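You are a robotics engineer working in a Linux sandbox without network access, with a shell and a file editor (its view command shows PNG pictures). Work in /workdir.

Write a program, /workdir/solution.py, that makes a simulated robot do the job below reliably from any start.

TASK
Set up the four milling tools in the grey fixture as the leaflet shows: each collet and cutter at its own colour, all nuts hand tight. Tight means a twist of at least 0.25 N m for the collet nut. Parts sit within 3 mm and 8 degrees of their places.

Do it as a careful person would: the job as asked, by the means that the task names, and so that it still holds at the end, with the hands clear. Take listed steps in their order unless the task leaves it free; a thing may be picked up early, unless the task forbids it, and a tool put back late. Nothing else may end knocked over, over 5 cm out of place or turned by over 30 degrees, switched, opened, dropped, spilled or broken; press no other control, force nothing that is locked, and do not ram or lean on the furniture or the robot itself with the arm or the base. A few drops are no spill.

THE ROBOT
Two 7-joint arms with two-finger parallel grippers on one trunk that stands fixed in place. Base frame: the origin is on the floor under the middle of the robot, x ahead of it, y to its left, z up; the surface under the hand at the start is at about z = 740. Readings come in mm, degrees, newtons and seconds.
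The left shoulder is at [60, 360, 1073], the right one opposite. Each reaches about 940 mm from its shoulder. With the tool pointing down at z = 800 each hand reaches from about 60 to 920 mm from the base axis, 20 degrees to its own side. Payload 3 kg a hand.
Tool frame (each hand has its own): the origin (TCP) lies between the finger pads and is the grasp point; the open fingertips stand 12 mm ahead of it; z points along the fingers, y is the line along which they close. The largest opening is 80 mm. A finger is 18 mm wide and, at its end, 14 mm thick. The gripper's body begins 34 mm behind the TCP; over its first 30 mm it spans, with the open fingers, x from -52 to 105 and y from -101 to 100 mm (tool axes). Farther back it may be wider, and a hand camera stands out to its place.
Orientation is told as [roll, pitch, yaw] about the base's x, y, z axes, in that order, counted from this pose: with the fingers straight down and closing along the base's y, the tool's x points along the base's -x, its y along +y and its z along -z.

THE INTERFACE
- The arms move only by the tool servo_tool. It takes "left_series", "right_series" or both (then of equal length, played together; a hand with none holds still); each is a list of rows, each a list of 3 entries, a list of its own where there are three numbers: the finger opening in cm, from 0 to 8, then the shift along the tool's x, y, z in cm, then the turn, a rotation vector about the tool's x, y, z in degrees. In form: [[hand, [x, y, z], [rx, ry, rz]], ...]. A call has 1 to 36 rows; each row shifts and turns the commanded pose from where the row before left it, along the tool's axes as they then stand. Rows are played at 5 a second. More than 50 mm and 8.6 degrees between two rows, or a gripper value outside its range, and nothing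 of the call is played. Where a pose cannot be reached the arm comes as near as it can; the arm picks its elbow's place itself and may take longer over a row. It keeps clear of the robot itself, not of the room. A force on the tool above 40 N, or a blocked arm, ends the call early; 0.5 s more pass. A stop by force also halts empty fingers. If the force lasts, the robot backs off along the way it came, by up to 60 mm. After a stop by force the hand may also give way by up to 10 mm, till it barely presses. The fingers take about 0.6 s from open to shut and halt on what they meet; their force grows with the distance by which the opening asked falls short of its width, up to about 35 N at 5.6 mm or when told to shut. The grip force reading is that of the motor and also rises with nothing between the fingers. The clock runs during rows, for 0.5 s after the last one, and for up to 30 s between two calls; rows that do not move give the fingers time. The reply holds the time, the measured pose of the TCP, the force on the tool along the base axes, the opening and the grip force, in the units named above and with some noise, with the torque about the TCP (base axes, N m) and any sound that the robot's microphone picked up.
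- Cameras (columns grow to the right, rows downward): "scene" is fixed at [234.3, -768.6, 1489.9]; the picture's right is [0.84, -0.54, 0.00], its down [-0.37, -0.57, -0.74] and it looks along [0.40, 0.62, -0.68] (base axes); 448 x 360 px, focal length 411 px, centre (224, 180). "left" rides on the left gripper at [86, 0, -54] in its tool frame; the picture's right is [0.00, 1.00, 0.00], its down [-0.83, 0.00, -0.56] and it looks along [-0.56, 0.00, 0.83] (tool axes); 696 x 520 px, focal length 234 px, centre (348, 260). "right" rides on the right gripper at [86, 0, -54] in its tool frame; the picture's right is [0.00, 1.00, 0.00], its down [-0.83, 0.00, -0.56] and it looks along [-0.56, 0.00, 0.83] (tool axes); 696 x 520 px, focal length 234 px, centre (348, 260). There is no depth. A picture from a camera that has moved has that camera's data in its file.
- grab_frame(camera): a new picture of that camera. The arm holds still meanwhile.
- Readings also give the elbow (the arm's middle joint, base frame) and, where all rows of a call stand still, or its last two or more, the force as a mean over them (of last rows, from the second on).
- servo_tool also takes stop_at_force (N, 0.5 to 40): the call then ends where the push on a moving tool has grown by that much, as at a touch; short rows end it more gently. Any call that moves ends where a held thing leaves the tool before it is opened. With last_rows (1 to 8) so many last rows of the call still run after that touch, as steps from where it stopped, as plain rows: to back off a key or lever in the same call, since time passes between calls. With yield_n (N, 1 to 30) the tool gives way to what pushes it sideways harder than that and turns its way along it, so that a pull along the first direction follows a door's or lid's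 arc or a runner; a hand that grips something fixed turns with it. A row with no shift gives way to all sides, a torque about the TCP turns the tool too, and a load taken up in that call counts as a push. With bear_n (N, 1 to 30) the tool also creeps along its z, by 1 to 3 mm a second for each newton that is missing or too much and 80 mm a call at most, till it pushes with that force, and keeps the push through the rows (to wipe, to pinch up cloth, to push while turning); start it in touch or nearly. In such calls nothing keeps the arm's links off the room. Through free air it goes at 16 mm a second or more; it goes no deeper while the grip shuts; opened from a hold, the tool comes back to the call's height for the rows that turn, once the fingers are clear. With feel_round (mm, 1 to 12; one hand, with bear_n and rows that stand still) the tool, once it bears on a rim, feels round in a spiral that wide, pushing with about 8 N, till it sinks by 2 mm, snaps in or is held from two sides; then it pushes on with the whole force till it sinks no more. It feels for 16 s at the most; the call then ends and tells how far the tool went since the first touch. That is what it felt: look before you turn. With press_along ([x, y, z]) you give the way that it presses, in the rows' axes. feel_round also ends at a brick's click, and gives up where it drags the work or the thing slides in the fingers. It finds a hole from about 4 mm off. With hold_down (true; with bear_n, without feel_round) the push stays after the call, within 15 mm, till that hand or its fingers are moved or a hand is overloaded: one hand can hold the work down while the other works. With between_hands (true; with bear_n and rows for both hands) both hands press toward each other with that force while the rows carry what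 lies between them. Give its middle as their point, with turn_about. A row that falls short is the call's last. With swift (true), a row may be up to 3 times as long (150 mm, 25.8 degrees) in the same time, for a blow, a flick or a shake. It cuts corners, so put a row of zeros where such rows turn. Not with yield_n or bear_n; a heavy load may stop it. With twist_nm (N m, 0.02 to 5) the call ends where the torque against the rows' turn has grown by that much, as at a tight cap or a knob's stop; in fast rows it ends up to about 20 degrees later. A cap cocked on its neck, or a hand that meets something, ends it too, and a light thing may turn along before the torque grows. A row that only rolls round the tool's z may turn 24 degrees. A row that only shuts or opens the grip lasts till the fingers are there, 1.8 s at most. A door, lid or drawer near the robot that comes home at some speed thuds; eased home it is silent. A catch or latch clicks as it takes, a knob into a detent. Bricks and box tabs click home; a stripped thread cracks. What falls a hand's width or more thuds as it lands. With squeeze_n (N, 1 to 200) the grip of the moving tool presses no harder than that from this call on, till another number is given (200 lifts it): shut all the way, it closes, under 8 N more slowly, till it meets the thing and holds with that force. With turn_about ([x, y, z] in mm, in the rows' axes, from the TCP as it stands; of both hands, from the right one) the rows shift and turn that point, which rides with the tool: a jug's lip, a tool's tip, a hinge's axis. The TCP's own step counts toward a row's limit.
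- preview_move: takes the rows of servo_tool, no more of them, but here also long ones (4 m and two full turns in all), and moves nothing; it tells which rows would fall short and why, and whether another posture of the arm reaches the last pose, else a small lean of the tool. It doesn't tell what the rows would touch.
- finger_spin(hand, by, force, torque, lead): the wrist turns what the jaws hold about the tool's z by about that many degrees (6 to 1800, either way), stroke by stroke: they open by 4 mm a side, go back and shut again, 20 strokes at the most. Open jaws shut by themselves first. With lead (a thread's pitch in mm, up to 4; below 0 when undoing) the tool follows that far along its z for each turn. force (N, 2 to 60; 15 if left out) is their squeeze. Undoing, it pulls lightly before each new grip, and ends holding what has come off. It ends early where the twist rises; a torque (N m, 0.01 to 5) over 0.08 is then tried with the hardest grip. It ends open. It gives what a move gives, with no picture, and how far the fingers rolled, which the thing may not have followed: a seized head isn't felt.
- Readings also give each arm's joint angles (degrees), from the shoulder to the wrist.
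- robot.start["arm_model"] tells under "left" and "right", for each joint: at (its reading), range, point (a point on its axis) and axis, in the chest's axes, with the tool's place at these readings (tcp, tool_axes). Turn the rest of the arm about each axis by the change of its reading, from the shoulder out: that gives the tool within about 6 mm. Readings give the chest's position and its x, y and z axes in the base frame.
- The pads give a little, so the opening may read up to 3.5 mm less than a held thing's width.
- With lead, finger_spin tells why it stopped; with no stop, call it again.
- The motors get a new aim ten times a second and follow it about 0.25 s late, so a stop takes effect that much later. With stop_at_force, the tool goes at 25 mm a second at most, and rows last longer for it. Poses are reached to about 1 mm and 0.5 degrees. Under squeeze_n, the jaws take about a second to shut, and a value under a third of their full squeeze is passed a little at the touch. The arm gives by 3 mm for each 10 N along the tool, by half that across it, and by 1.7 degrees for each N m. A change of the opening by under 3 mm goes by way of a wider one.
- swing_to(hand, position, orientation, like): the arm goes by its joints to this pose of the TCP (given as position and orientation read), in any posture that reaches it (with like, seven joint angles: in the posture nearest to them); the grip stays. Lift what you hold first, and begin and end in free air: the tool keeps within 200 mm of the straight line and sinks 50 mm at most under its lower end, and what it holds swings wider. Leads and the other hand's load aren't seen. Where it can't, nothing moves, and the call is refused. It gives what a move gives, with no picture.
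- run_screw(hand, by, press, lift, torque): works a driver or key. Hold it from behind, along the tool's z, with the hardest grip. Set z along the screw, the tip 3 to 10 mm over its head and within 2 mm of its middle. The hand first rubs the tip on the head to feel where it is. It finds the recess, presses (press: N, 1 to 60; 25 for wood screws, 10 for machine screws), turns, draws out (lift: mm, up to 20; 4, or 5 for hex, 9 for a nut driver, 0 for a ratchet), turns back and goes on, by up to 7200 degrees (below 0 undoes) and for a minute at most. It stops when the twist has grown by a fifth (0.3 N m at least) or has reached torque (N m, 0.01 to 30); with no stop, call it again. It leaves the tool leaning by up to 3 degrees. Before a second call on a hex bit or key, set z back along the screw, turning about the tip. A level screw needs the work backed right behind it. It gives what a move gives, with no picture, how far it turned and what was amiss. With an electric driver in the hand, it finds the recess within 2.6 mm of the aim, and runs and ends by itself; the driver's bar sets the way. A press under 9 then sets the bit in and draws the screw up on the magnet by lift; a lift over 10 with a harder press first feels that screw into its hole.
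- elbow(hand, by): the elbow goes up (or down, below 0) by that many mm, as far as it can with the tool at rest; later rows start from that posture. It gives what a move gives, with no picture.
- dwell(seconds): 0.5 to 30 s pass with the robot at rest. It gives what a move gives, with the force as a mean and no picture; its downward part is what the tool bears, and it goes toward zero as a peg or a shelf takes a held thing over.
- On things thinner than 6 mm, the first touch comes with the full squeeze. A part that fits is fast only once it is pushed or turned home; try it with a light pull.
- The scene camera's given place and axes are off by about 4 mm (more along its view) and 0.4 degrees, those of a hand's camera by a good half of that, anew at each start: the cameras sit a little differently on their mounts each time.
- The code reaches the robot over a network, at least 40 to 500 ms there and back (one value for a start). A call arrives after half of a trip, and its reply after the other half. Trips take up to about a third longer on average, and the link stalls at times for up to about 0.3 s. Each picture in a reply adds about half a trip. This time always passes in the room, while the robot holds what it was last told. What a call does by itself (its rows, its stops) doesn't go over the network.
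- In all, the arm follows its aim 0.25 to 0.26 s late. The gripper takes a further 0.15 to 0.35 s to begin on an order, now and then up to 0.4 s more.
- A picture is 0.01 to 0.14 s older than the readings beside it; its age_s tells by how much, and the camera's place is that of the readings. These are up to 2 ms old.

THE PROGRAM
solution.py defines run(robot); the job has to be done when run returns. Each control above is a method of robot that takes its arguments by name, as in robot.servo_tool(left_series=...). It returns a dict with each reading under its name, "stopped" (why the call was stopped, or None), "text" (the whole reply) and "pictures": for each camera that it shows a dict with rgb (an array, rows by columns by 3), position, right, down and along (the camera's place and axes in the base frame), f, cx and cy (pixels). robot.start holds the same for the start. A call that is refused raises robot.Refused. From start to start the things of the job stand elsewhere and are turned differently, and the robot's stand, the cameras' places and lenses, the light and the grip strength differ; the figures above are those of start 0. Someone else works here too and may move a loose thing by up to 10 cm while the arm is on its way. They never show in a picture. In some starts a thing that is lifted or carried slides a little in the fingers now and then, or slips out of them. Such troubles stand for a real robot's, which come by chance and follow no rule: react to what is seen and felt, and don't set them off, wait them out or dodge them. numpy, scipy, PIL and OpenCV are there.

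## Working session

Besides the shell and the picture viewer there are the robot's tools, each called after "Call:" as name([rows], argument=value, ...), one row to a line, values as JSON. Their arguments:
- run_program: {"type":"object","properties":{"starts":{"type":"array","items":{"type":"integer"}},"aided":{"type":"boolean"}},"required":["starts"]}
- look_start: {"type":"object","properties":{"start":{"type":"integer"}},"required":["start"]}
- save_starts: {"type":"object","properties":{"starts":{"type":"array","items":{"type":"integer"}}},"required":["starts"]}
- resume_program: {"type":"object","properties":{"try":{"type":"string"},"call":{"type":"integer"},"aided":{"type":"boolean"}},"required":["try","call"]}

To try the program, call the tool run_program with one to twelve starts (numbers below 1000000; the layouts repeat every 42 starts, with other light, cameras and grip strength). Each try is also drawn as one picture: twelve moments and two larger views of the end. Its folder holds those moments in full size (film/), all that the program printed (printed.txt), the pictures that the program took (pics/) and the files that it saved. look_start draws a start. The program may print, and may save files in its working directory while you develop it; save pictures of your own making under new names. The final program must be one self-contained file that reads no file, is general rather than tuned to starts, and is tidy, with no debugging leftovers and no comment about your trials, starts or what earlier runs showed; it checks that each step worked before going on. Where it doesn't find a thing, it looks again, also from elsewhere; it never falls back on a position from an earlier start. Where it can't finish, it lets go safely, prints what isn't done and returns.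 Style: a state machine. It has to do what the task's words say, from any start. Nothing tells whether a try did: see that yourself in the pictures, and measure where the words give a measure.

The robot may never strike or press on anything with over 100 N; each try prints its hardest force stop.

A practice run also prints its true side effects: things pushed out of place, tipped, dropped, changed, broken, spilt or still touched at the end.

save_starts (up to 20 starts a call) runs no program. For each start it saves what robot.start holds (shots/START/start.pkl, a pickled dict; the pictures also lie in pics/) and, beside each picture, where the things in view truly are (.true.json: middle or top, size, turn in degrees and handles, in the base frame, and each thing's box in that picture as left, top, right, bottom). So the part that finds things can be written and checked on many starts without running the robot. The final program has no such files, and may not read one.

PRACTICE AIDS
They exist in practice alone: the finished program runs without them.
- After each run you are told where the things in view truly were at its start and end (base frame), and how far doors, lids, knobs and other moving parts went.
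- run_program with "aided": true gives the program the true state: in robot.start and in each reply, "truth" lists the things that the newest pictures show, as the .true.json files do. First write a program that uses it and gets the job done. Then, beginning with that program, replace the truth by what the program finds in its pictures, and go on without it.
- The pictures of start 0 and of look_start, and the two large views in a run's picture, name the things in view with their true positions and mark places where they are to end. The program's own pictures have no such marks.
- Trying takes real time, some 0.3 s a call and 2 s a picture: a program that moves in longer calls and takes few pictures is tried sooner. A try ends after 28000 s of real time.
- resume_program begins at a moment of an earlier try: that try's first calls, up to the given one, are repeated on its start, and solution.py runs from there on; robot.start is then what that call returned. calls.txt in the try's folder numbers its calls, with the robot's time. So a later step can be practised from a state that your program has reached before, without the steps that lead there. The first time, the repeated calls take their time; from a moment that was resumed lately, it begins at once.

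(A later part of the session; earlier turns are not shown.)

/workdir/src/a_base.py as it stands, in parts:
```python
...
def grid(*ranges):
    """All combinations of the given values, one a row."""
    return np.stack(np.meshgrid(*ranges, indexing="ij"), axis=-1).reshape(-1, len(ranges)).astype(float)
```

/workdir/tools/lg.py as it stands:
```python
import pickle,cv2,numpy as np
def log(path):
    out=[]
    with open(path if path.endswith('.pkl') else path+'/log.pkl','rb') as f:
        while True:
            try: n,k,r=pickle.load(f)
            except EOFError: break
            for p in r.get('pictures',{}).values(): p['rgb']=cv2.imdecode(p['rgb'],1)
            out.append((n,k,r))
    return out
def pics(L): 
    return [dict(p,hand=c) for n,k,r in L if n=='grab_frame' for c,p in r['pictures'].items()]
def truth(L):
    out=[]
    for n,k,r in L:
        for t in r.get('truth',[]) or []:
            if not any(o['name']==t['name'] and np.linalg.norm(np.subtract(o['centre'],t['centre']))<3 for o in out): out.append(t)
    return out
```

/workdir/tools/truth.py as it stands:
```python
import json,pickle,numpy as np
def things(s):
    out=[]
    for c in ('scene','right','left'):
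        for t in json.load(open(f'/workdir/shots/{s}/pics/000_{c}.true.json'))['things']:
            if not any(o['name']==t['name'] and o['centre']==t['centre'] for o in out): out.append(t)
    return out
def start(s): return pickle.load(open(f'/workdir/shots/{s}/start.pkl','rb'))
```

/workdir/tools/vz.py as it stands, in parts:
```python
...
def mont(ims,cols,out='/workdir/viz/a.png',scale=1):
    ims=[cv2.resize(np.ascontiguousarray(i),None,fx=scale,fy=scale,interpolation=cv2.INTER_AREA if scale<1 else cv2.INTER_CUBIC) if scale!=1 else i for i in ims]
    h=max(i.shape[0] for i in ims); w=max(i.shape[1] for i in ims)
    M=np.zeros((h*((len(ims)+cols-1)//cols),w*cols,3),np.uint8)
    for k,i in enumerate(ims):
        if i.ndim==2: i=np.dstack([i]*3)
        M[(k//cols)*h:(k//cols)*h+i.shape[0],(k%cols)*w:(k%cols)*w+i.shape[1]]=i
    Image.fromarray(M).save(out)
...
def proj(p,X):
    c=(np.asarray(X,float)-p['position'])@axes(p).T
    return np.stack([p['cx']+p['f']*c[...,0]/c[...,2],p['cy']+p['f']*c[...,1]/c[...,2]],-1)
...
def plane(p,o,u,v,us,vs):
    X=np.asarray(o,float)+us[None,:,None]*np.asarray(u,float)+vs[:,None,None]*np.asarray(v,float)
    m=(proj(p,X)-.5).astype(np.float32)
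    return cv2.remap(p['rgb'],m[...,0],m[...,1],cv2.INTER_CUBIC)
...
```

View /workdir/viz/a.png

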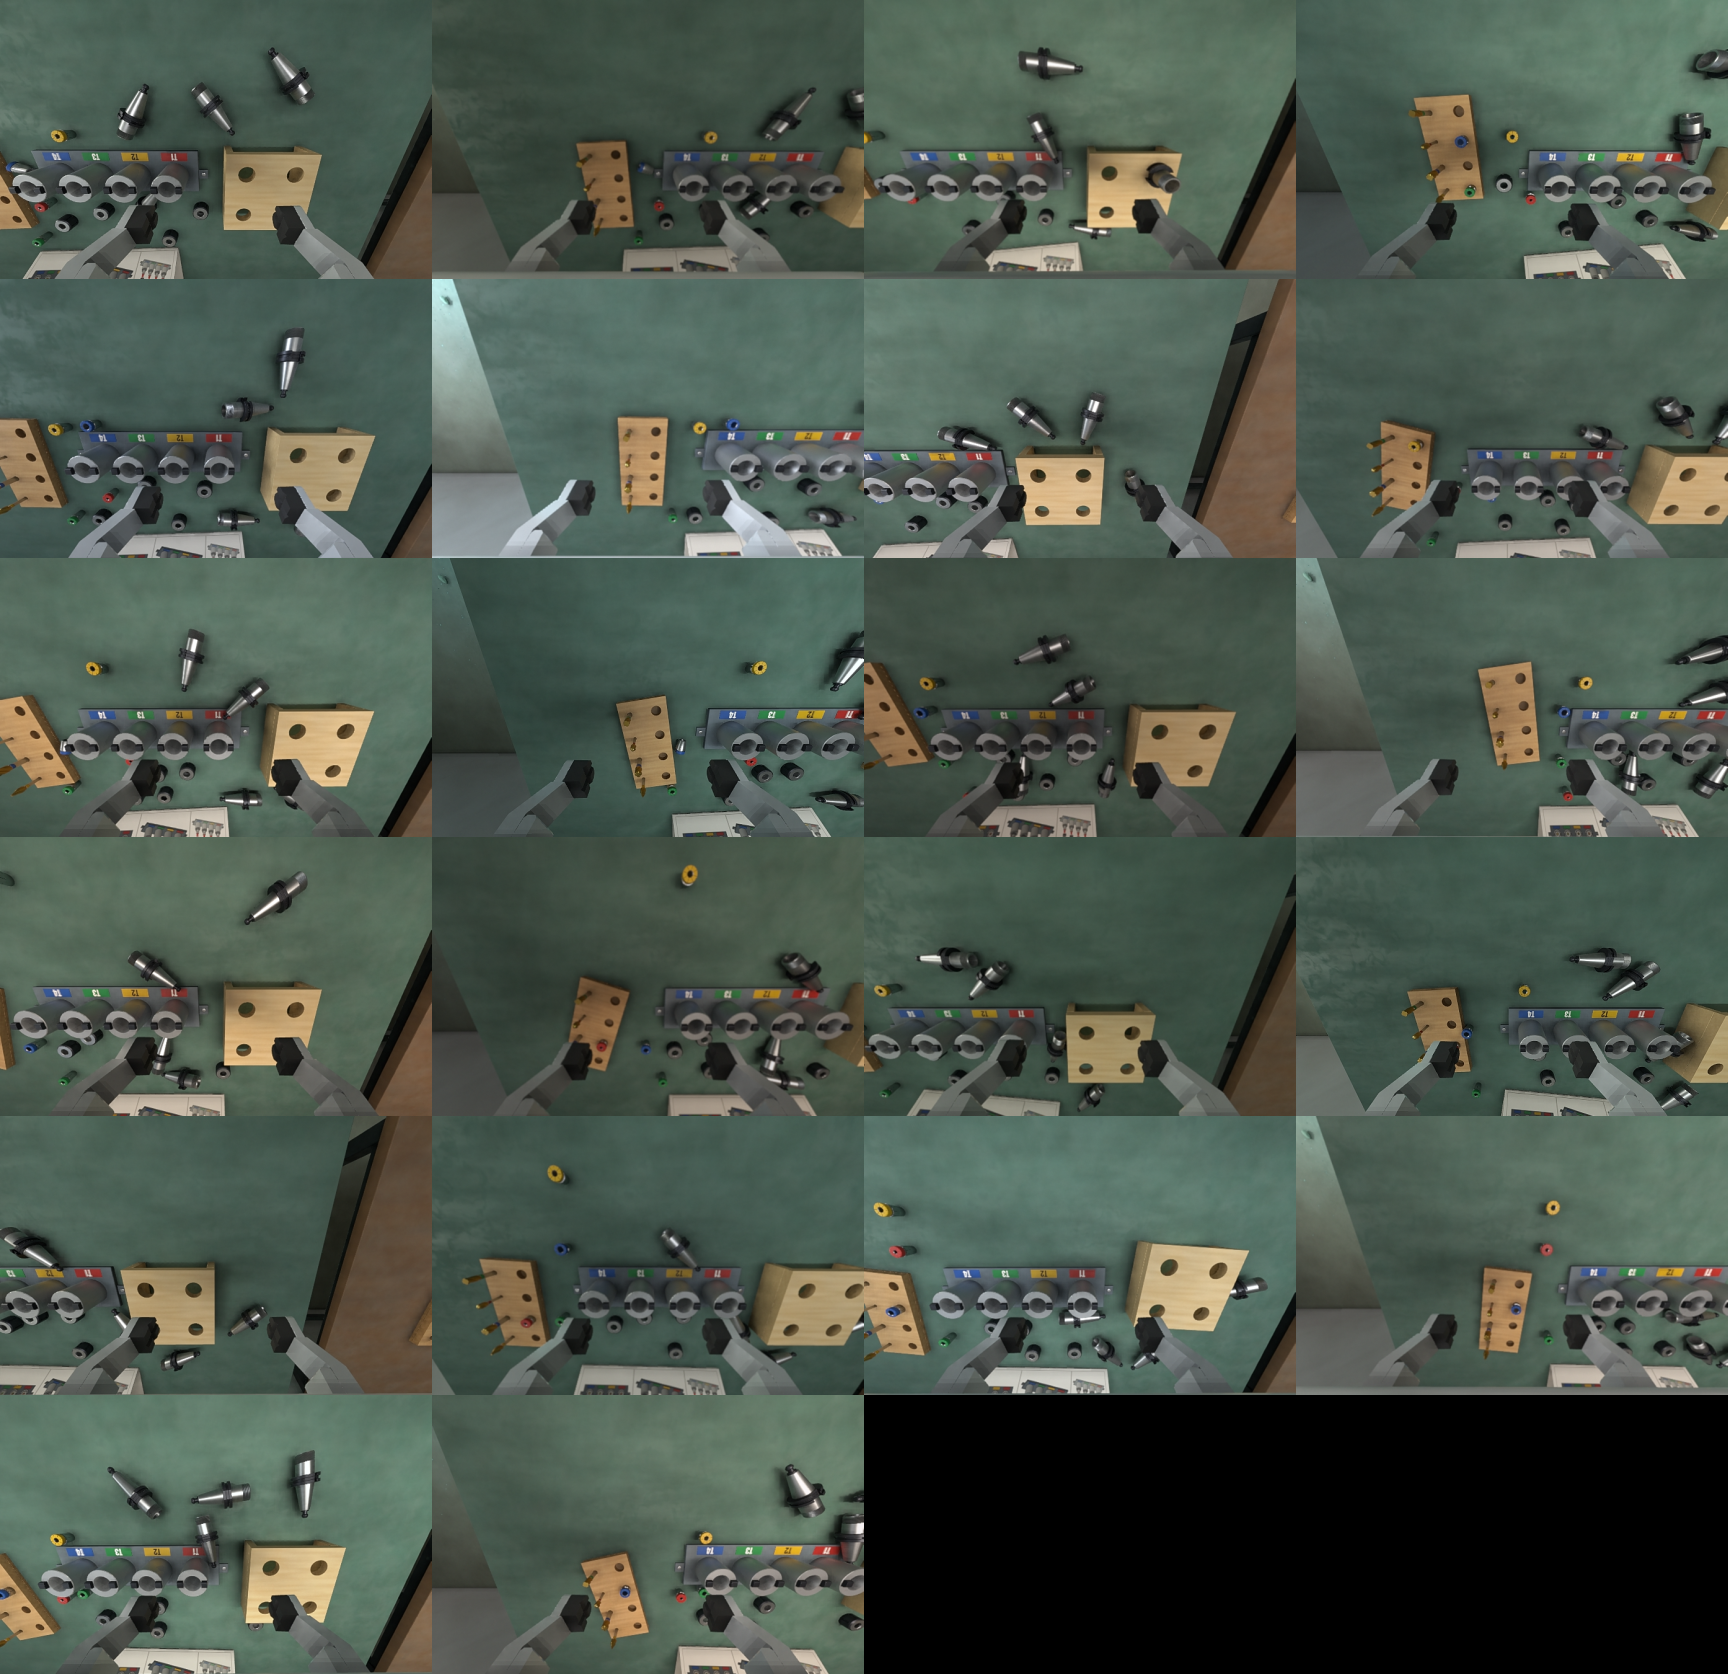

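```bash
cd /workdir/tools; cat > /tmp/a.py <<'E'
import sys; sys.path.insert(0,'/workdir/tools')
from lg import *; from vz import *
from truth import things
print({round(min(t['foot_top_z'][0] for t in things(s) if t['name']=='collet nut')) for s in range(42) if any(t['name']=='collet nut' for t in things(s))})
np.set_printoptions(precision=2,suppress=True,linewidth=150)
for s in (1,2,4,13,15,18,24,32,35,38,41):
    P=pics(log(f'../runs/011_start{s}'))
    for ks in (range(7),range(7,16)):
        o=[]
        for k in ks:
            p=P[k]; X=np.stack(np.meshgrid(np.arange(360,900,10.),np.arange(-700,480,10.),[740.]),-1).reshape(-1,3)
            uv=proj(p,X); ok=((X-p['position'])@p['along']>10)&(uv[:,0]>0)&(uv[:,0]<695)&(uv[:,1]>0)&(uv[:,1]<320)
            c=np.log(p['rgb'][uv[ok,1].astype(int),uv[ok,0].astype(int)]+4.)
            g=np.log(p['rgb'][475:515,200:500].reshape(-1,3)+4.)
            f=lambda c:np.stack([c[:,0]-c[:,1],c[:,2]-c[:,1],c[:,1]],1)
            o.append(np.r_[np.median(f(c),0),np.median(f(g),0),np.median(abs(f(c)-np.median(f(c),0)),0)])
        o=np.array(o); print(s,o.mean(0),o.std(0)[:6])
E
python /tmp/a.py
```

```text
{740}
1 [-0.22 -0.12  4.46 -0.01 -0.07  4.82  0.03  0.02  0.13] [0.01 0.   0.06 0.01 0.02 0.16]
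1 [-0.2  -0.15  4.34  0.01 -0.07  4.78  0.03  0.01  0.11] [0.01 0.   0.05 0.01 0.01 0.13]
2 [-0.19 -0.16  4.73  0.01 -0.08  4.76  0.03  0.01  0.1 ] [0.01 0.   0.05 0.02 0.03 0.1 ]
2 [-0.23 -0.14  4.67 -0.06 -0.05  4.65  0.02  0.01  0.15] [0.01 0.   0.04 0.03 0.02 0.12]
4 [-0.24 -0.08  4.48 -0.03  0.03  4.92  0.03  0.02  0.12] [0.01 0.   0.06 0.01 0.02 0.21]
4 [-0.24 -0.09  4.67 -0.03  0.02  5.24  0.02  0.01  0.07] [0.01 0.   0.06 0.02 0.01 0.17]
13 [-0.19 -0.11  4.65 -0.   -0.02  4.82  0.03  0.02  0.14] [0.01 0.   0.08 0.01 0.02 0.22]
13 [-0.19 -0.12  4.55 -0.01 -0.02  4.9   0.03  0.02  0.11] [0.03 0.   0.05 0.02 0.02 0.14]
15 [-0.2  -0.13  4.63  0.   -0.06  4.69  0.03  0.02  0.11] [0.01 0.   0.08 0.02 0.02 0.1 ]
15 [-0.28 -0.1   4.55 -0.09 -0.03  4.74  0.02  0.01  0.14] [0.   0.   0.07 0.03 0.01 0.14]
18 [-0.17 -0.14  4.38  0.04 -0.06  4.57  0.04  0.02  0.12] [0.01 0.01 0.06 0.02 0.02 0.15]
18 [-0.21 -0.13  4.51 -0.   -0.03  4.86  0.02  0.01  0.1 ] [0.01 0.   0.08 0.02 0.01 0.11]
24 [-0.17 -0.17  4.56  0.03 -0.09  4.61  0.03  0.02  0.12] [0.   0.   0.07 0.02 0.03 0.11]
24 [-0.17 -0.16  4.42  0.01 -0.07  4.59  0.02  0.02  0.13] [0.01 0.   0.06 0.03 0.02 0.1 ]
32 [-0.24 -0.16  4.44 -0.02 -0.09  4.72  0.03  0.02  0.12] [0.01 0.   0.05 0.01 0.02 0.17]
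32 [-0.26 -0.13  4.5  -0.05 -0.05  4.96  0.03  0.02  0.1 ] [0.01 0.   0.07 0.02 0.01 0.13]
35 [-0.22 -0.13  4.49 -0.   -0.06  4.82  0.03  0.02  0.13] [0.01 0.   0.04 0.   0.01 0.2 ]
35 [-0.24 -0.11  4.44 -0.04 -0.05  4.8   0.03  0.01  0.11] [0.01 0.   0.06 0.03 0.01 0.12]
38 [-0.25 -0.1   4.64 -0.03 -0.02  4.78  0.03  0.01  0.11] [0.01 0.   0.09 0.02 0.02 0.11]
38 [-0.19 -0.13  4.6   0.02 -0.04  4.89  0.02  0.01  0.13] [0.01 0.   0.04 0.01 0.01 0.08]
41 [-0.22 -0.14  4.79 -0.02 -0.06  4.82  0.03  0.01  0.1 ] [0.01 0.   0.04 0.02 0.03 0.09]
41 [-0.18 -0.15  4.73  0.01 -0.06  4.9   0.02  0.01  0.13] [0.01 0.   0.07 0.02 0.02 0.1 ]
```

```bash
cd /workdir/tools; cat > /tmp/a.py <<'E'
import sys; sys.path.insert(0,'/workdir/tools')
from lg import *; from vz import *
ims=[]
for s,k in ((18,3),(18,6),(41,10),(35,7)):
    p=pics(log(f'../runs/011_start{s}'))[k]
    X=np.stack(np.meshgrid(np.arange(360,900,10.),np.arange(-700,480,10.),[740.]),-1).reshape(-1,3)
    uv=proj(p,X); ok=((X-p['position'])@p['along']>10)&(uv[:,0]>0)&(uv[:,0]<695)&(uv[:,1]>0)&(uv[:,1]<320)
    c=np.log(cv2.GaussianBlur(p['rgb'].astype(np.float32),(0,0),.8)+4.)
    f=np.stack([c[...,0]-c[...,1],c[...,2]-c[...,1],c[...,1]],-1)
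    f-=np.median(f[uv[ok,1].astype(int),uv[ok,0].astype(int)],0)
    u=lambda a:np.clip(a,0,255).astype(np.uint8)
    ims+=[p['rgb'][60:440],u(np.dstack([128+f[...,0]*400,128+0*f[...,0],128+f[...,1]*400]))[60:440],u(128+f[...,2]*110)[60:440]]
mont(ims,3,scale=.9)
E
python /tmp/a.py
```

```text
(no output)
```

View /workdir/viz/a.png

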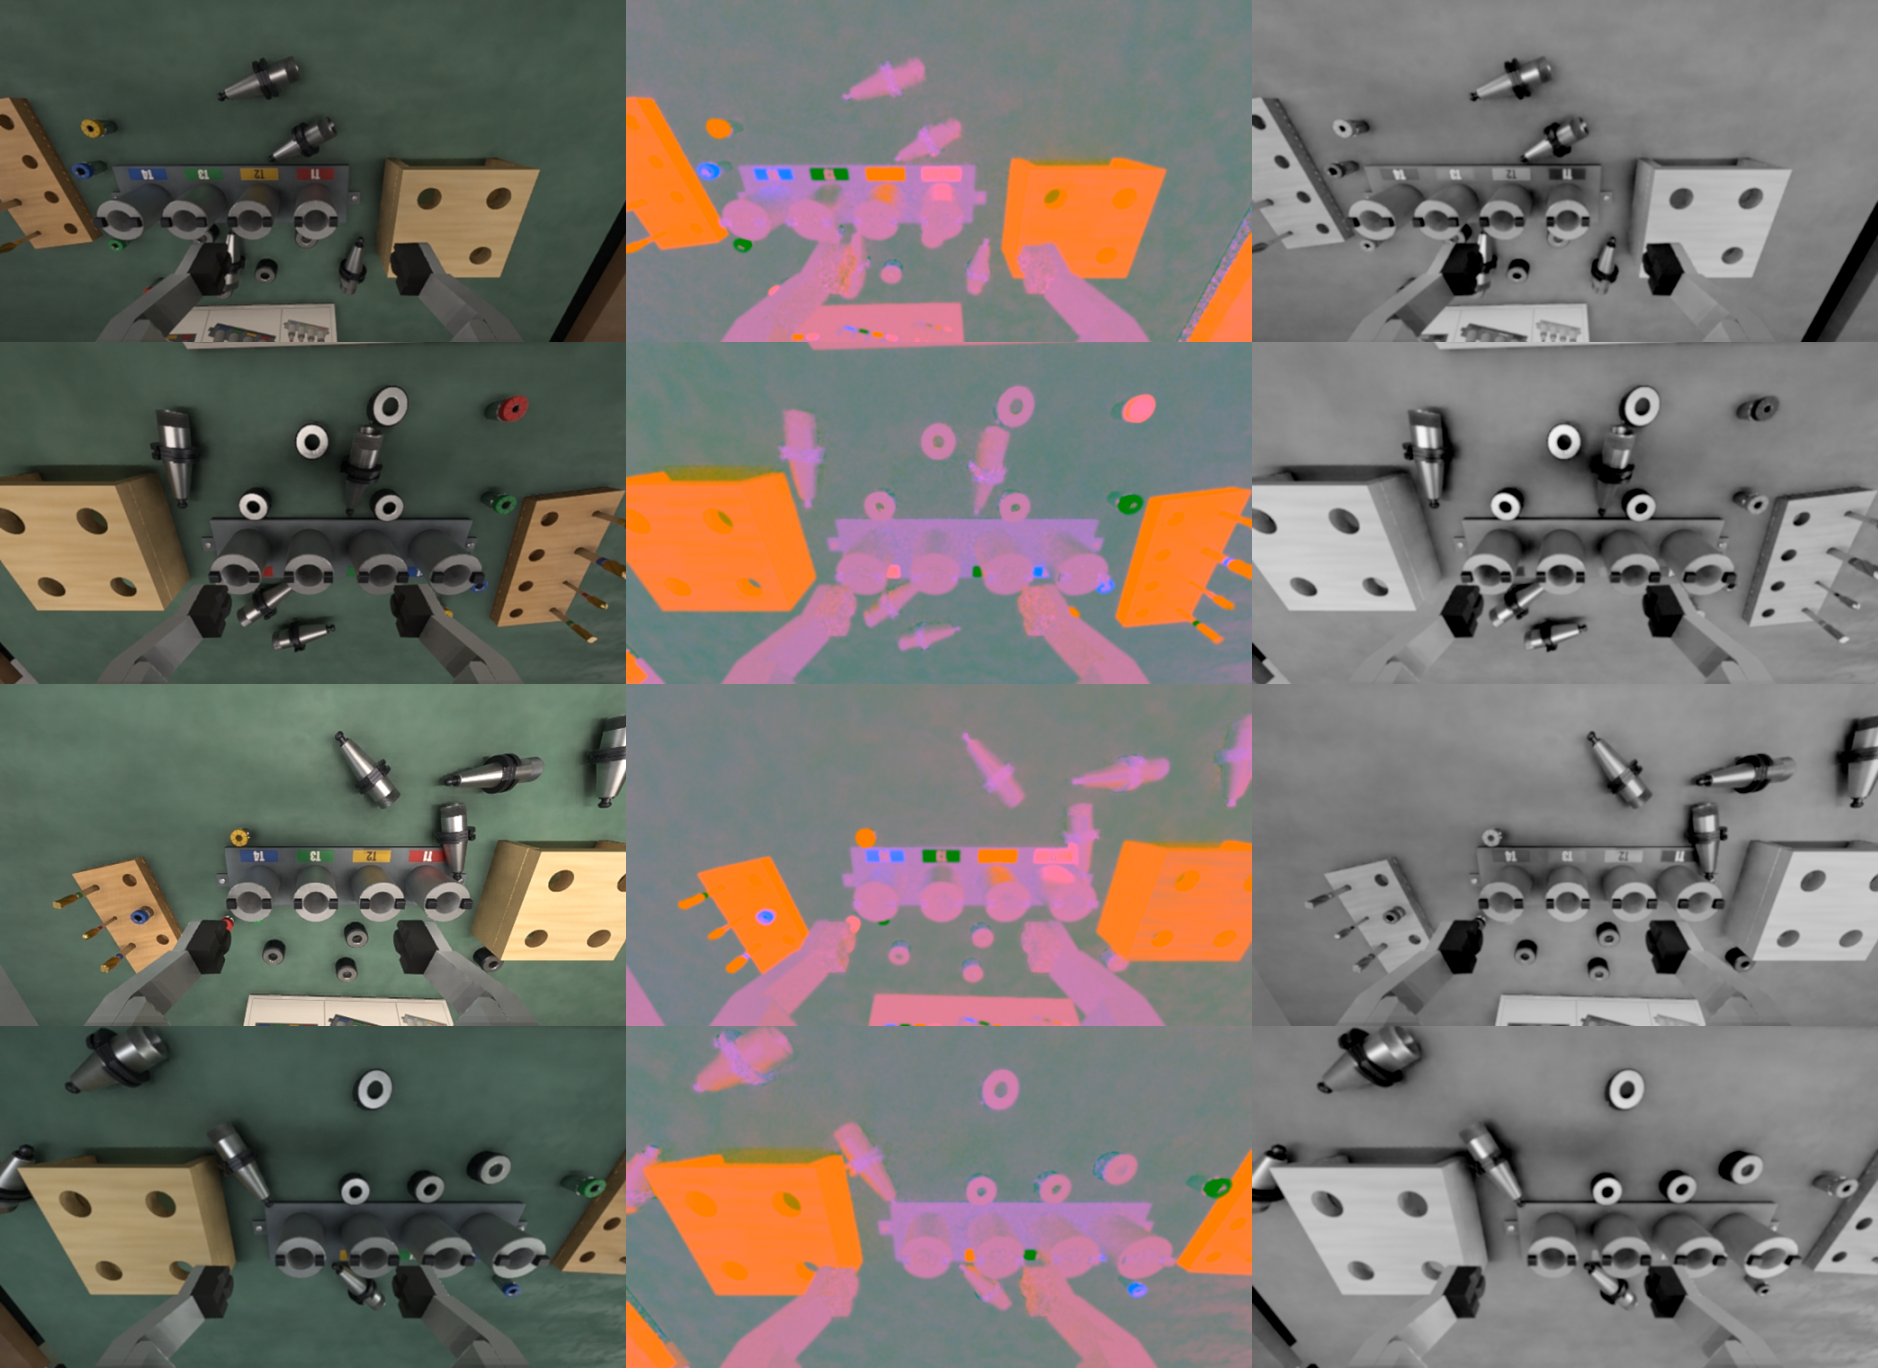

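```bash
cd /workdir/tools; cat > /tmp/a.py <<'E'
import sys; sys.path.insert(0,'/workdir/tools')
from lg import *; from vz import *
from collections import defaultdict
import matplotlib; 
E
python /tmp/a.py; cat > /tmp/a.py <<'E'
import sys; sys.path.insert(0,'/workdir/tools')
from lg import *; from vz import *
from collections import defaultdict
np.set_printoptions(precision=2,suppress=True,linewidth=150)
D=defaultdict(list)
for s in (1,2,4,12,13,15,18,24,32,35,38,41):
  L=log(f'../runs/011_start{s}'); T=truth(L)
  for p in pics(L):
    X=np.stack(np.meshgrid(np.arange(360,900,10.),np.arange(-700,480,10.),[740.]),-1).reshape(-1,3)
    uv=proj(p,X); ok=((X-p['position'])@p['along']>10)&(uv[:,0]>0)&(uv[:,0]<695)&(uv[:,1]>0)&(uv[:,1]<320)
    c=np.log(cv2.GaussianBlur(p['rgb'].astype(np.float32),(0,0),.6)+4.)
    f=np.stack([c[...,0]-c[...,1],c[...,2]-c[...,1],c.mean(2)],-1)
    f-=np.median(f[uv[ok,1].astype(int),uv[ok,0].astype(int)],0)
    def add(n,X,lim=.8):
        X=np.atleast_2d(X); d=p['position']-X[0]
        if d[2]/np.linalg.norm(d)<lim: return
        for u,v in proj(p,X):
            if 0<u<695 and 0<v<315: D[n].append(f[int(v),int(u)])
    an=np.linspace(0,6.28,8)[:-1]; ring=np.stack([np.cos(an),np.sin(an),0*an],1)
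    for t in T:
        c=np.array(t['centre']); n=t['name']
        if n=='tool holder' and t['tilt']>60:
            y,k=np.radians([t['yaw'],t['tilt']]); a=np.array([np.cos(y)*np.sin(k),np.sin(y)*np.sin(k),np.cos(k)]); side=np.array([-np.sin(y),np.cos(y),0]); up=np.cross(a,side)
            for nm,s_,r in (('flange',13,24.5),('taper',-20,12),('nose',33,16.5),('thread',51,16),('stud',-53,5)):
                add(nm,[c+a*s_+r*(up*np.cos(w)+side*np.sin(w)) for w in (-.7,0,.7)])
        elif n=='collet nut':
            add('nuttop',c+[0,0,12.5]+14*ring); d=p['position']-c; d[2]=0; d/=np.linalg.norm(d)
            if (p['position']-c)[2]/np.linalg.norm(p['position']-c)<.88: add('nutside',c+21*d,.6)
        elif 'collet' in n and t['tilt']<5: add(n,c+[0,0,17]+9*ring)
        elif 'cutter' in n:
            d=p['position']-c; d[2]=0; d/=np.linalg.norm(d)
            add('gold',[[c[0],c[1],z]+5*d for z in (800,805,810)],.5); add('wood',c*[1,1,0]+[0,0,760]+20*ring)
            if (p['position']-c)[2]/np.linalg.norm(p['position']-c)<.8: add('ring '+n,[c[0],c[1],788.5]+5*d,.5)
for n,v in sorted(D.items()):
    v=np.array(v); print(f'{n:22s}',len(v),*[np.percentile(v[:,i],[10,25,50,75,90]) for i in range(3)])
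E
python /tmp/a.py
```

```text
blue collet            207 [-0.16 -0.11 -0.06  0.04  0.12] [0.38 0.47 0.54 0.58 0.61] [-0.33 -0.15 -0.03  0.1   0.23]
collet block           28 [0.44 0.45 0.46 0.47 0.48] [-0.28 -0.27 -0.26 -0.24 -0.23] [0.16 0.21 0.38 0.46 0.48]
flange                 408 [0.06 0.14 0.19 0.21 0.22] [0.03 0.1  0.15 0.18 0.2 ] [-1.39 -1.09 -0.74 -0.34 -0.05]
gold                   479 [0.42 0.47 0.54 0.59 0.62] [-1.19 -1.08 -0.94 -0.76 -0.58] [-0.87 -0.77 -0.65 -0.46 -0.02]
green collet           249 [-0.57 -0.49 -0.4  -0.26 -0.16] [-0.41 -0.37 -0.32 -0.25 -0.19] [-0.33 -0.21 -0.13  0.    0.16]
nose                   417 [0.   0.1  0.18 0.21 0.22] [0.   0.03 0.08 0.11 0.13] [-0.53 -0.29 -0.1   0.33  0.85]
nutside                263 [-0.1  -0.06 -0.02  0.04  0.09] [0.03 0.05 0.08 0.11 0.14] [-1.86 -1.72 -1.59 -1.37 -1.12]
nuttop                 1637 [0.19 0.2  0.22 0.23 0.23] [0.09 0.1  0.11 0.12 0.13] [0.22 0.36 0.57 0.82 1.  ]
red collet             321 [0.75 0.91 1.07 1.2  1.25] [0.01 0.03 0.06 0.07 0.09] [-0.26 -0.14 -0.05  0.06  0.25]
ring ball nose cutter  27 [0.34 0.46 0.53 0.75 1.1 ] [-0.39 -0.3  -0.25 -0.18 -0.07] [-0.68 -0.38 -0.17 -0.01  0.13]
ring end cutter        15 [-0.05  0.07  0.16  0.26  0.33] [-0.61 -0.55 -0.44 -0.38 -0.3 ] [-0.65 -0.56 -0.51 -0.39 -0.34]
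ring roughing cutter   19 [0.01 0.19 0.34 0.43 0.52] [-0.32 -0.13  0.11  0.43  0.53] [-0.7  -0.65 -0.46 -0.25 -0.09]
ring taper cutter      24 [0.41 0.46 0.49 0.51 0.53] [-1.38 -0.93 -0.76 -0.35 -0.26] [-0.59 -0.46 -0.28 -0.17 -0.08]
stud                   450 [-0.01  0.06  0.16  0.2   0.22] [-0.01  0.03  0.12  0.16  0.18] [-1.04 -0.82 -0.54 -0.2   0.05]
taper                  443 [0.03 0.15 0.19 0.21 0.23] [-0.    0.03  0.08  0.11  0.13] [-0.86 -0.31 -0.09  0.28  0.77]
thread                 420 [-0.    0.08  0.17  0.2   0.21] [-0.    0.02  0.07  0.1   0.13] [-0.58 -0.47 -0.32 -0.11  0.1 ]
wood                   741 [0.44 0.45 0.46 0.47 0.48] [-0.28 -0.26 -0.24 -0.23 -0.22] [0.09 0.26 0.35 0.44 0.49]
yellow collet          234 [0.39 0.41 0.43 0.44 0.45] [-1.07 -0.95 -0.78 -0.65 -0.53] [0.12 0.2  0.28 0.35 0.46]Traceback (most recent call last):
  File "/tmp/a.py", line 4, in <module>
    import matplotlib;
    ^^^^^^^^^^^^^^^^^
ModuleNotFoundError: No module named 'matplotlib'
```

```bash
cd /workdir/tools; cat > /tmp/a.py <<'E'
import sys; sys.path.insert(0,'/workdir/tools')
from lg import *; from vz import *
for s in (1,2,4,12,13,15,18,24,32,35,38,41):
  L=log(f'../runs/011_start{s}'); T=truth(L)
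  for t in T:
     if not any(t['name'].endswith(e) for e in ('cutter','holder','collet','nut')): print(s,t)
P=pics(log('../runs/011_start12'))
ims=[grid(plane(P[k],[0,0,740],[0,-1,0],[-1,0,0],np.arange(-300,400,.8),-np.arange(1300,850,-.8)),np.arange(-300,400,.8),np.arange(1300,850,-.8),25) for k in (2,11)]
mont(ims+[P[1]['rgb'],P[13]['rgb'],P[4]['rgb'],P[8]['rgb']],2)
E
python /tmp/a.py
```

```text
38 {'name': 'plywood carrier', 'centre': [606.0, 324.0, 775.0], 'size': [180.0, 180.0, 70.0], 'yaw': -94.0, 'tilt': 0, 'foot_top_z': [740.0, 810.0]}
38 {'name': 'leaflet', 'centre': [987.0, -19.0, 873.0], 'size': [420.0, 193.0, 265.0], 'yaw': -91.0, 'tilt': 0, 'foot_top_z': [740.0, 1005.0]}
38 {'name': 'collet block', 'centre': [698.0, -371.0, 750.0], 'size': [110.0, 240.0, 20.0], 'yaw': -97.0, 'tilt': 0, 'foot_top_z': [740.0, 760.0]}
```

View /workdir/viz/a.png

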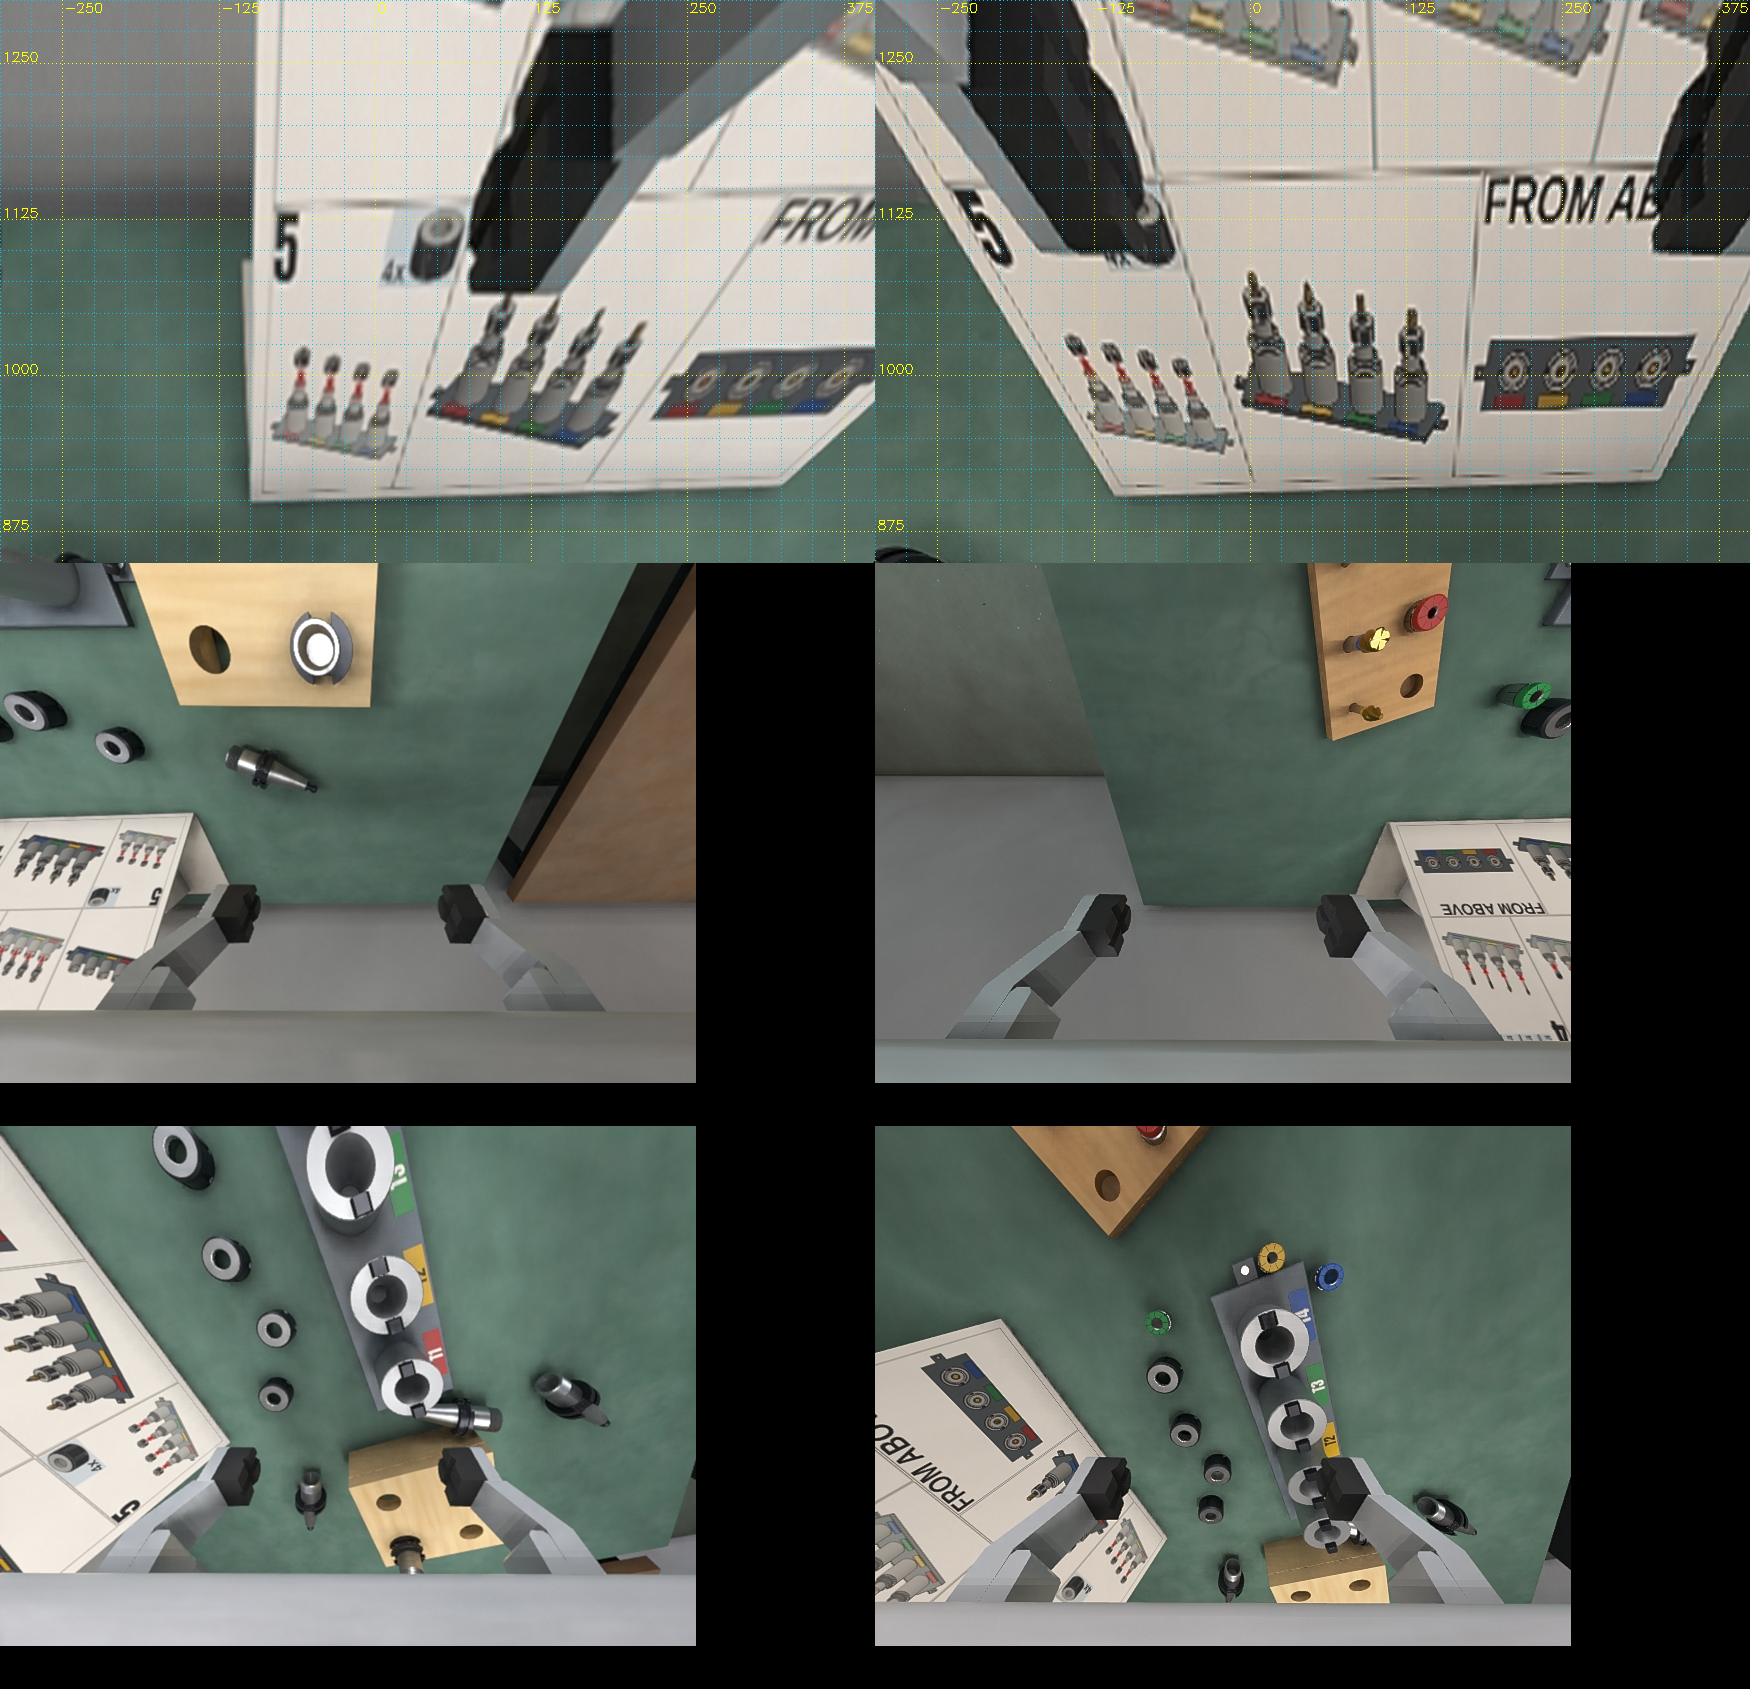

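```bash
cd /workdir/tools; cat > /tmp/a.py <<'E'
import sys; sys.path.insert(0,'/workdir/tools')
from lg import *; from vz import *
L=log(f'../runs/011_start38')
for i,(n,k,r) in enumerate(L):
    o=[(t['name'],t['centre'],t['yaw']) for t in r.get('truth',[]) if t['name'] in('leaflet','plywood carrier','collet block')]
    if o and (i<4 or i>len(L)-3): print(i,n,o)
from truth import things
for s in range(42):
    o=[(t['name'],t['centre'],t['yaw']) for t in things(s) if not any(t['name'].endswith(e) for e in ('cutter','holder',' collet','nut'))]
    if o: print(s,o)
E
python /tmp/a.py; ls ../runs/011_start38; cat ../runs/011_start38/printed.txt
```

```text
0 start [('plywood carrier', [606.0, 324.0, 775.0], -94.0)]
1 swing_to [('plywood carrier', [606.0, 324.0, 775.0], -94.0)]
2 swing_to [('plywood carrier', [606.0, 324.0, 775.0], -94.0)]
3 swing_to [('plywood carrier', [606.0, 324.0, 775.0], -94.0)]
38 [('plywood carrier', [606.0, 324.0, 775.0], -94.0)]
calls.txt
film
film.png
log.pkl
pics
printed.txt
solution.py
posture differs right 550 -350 0 [  1.   3.  -0. 123.   0.  69.   1.] [ -4.8   3.3   5.9 123.    0.   68.8   1.1]
```

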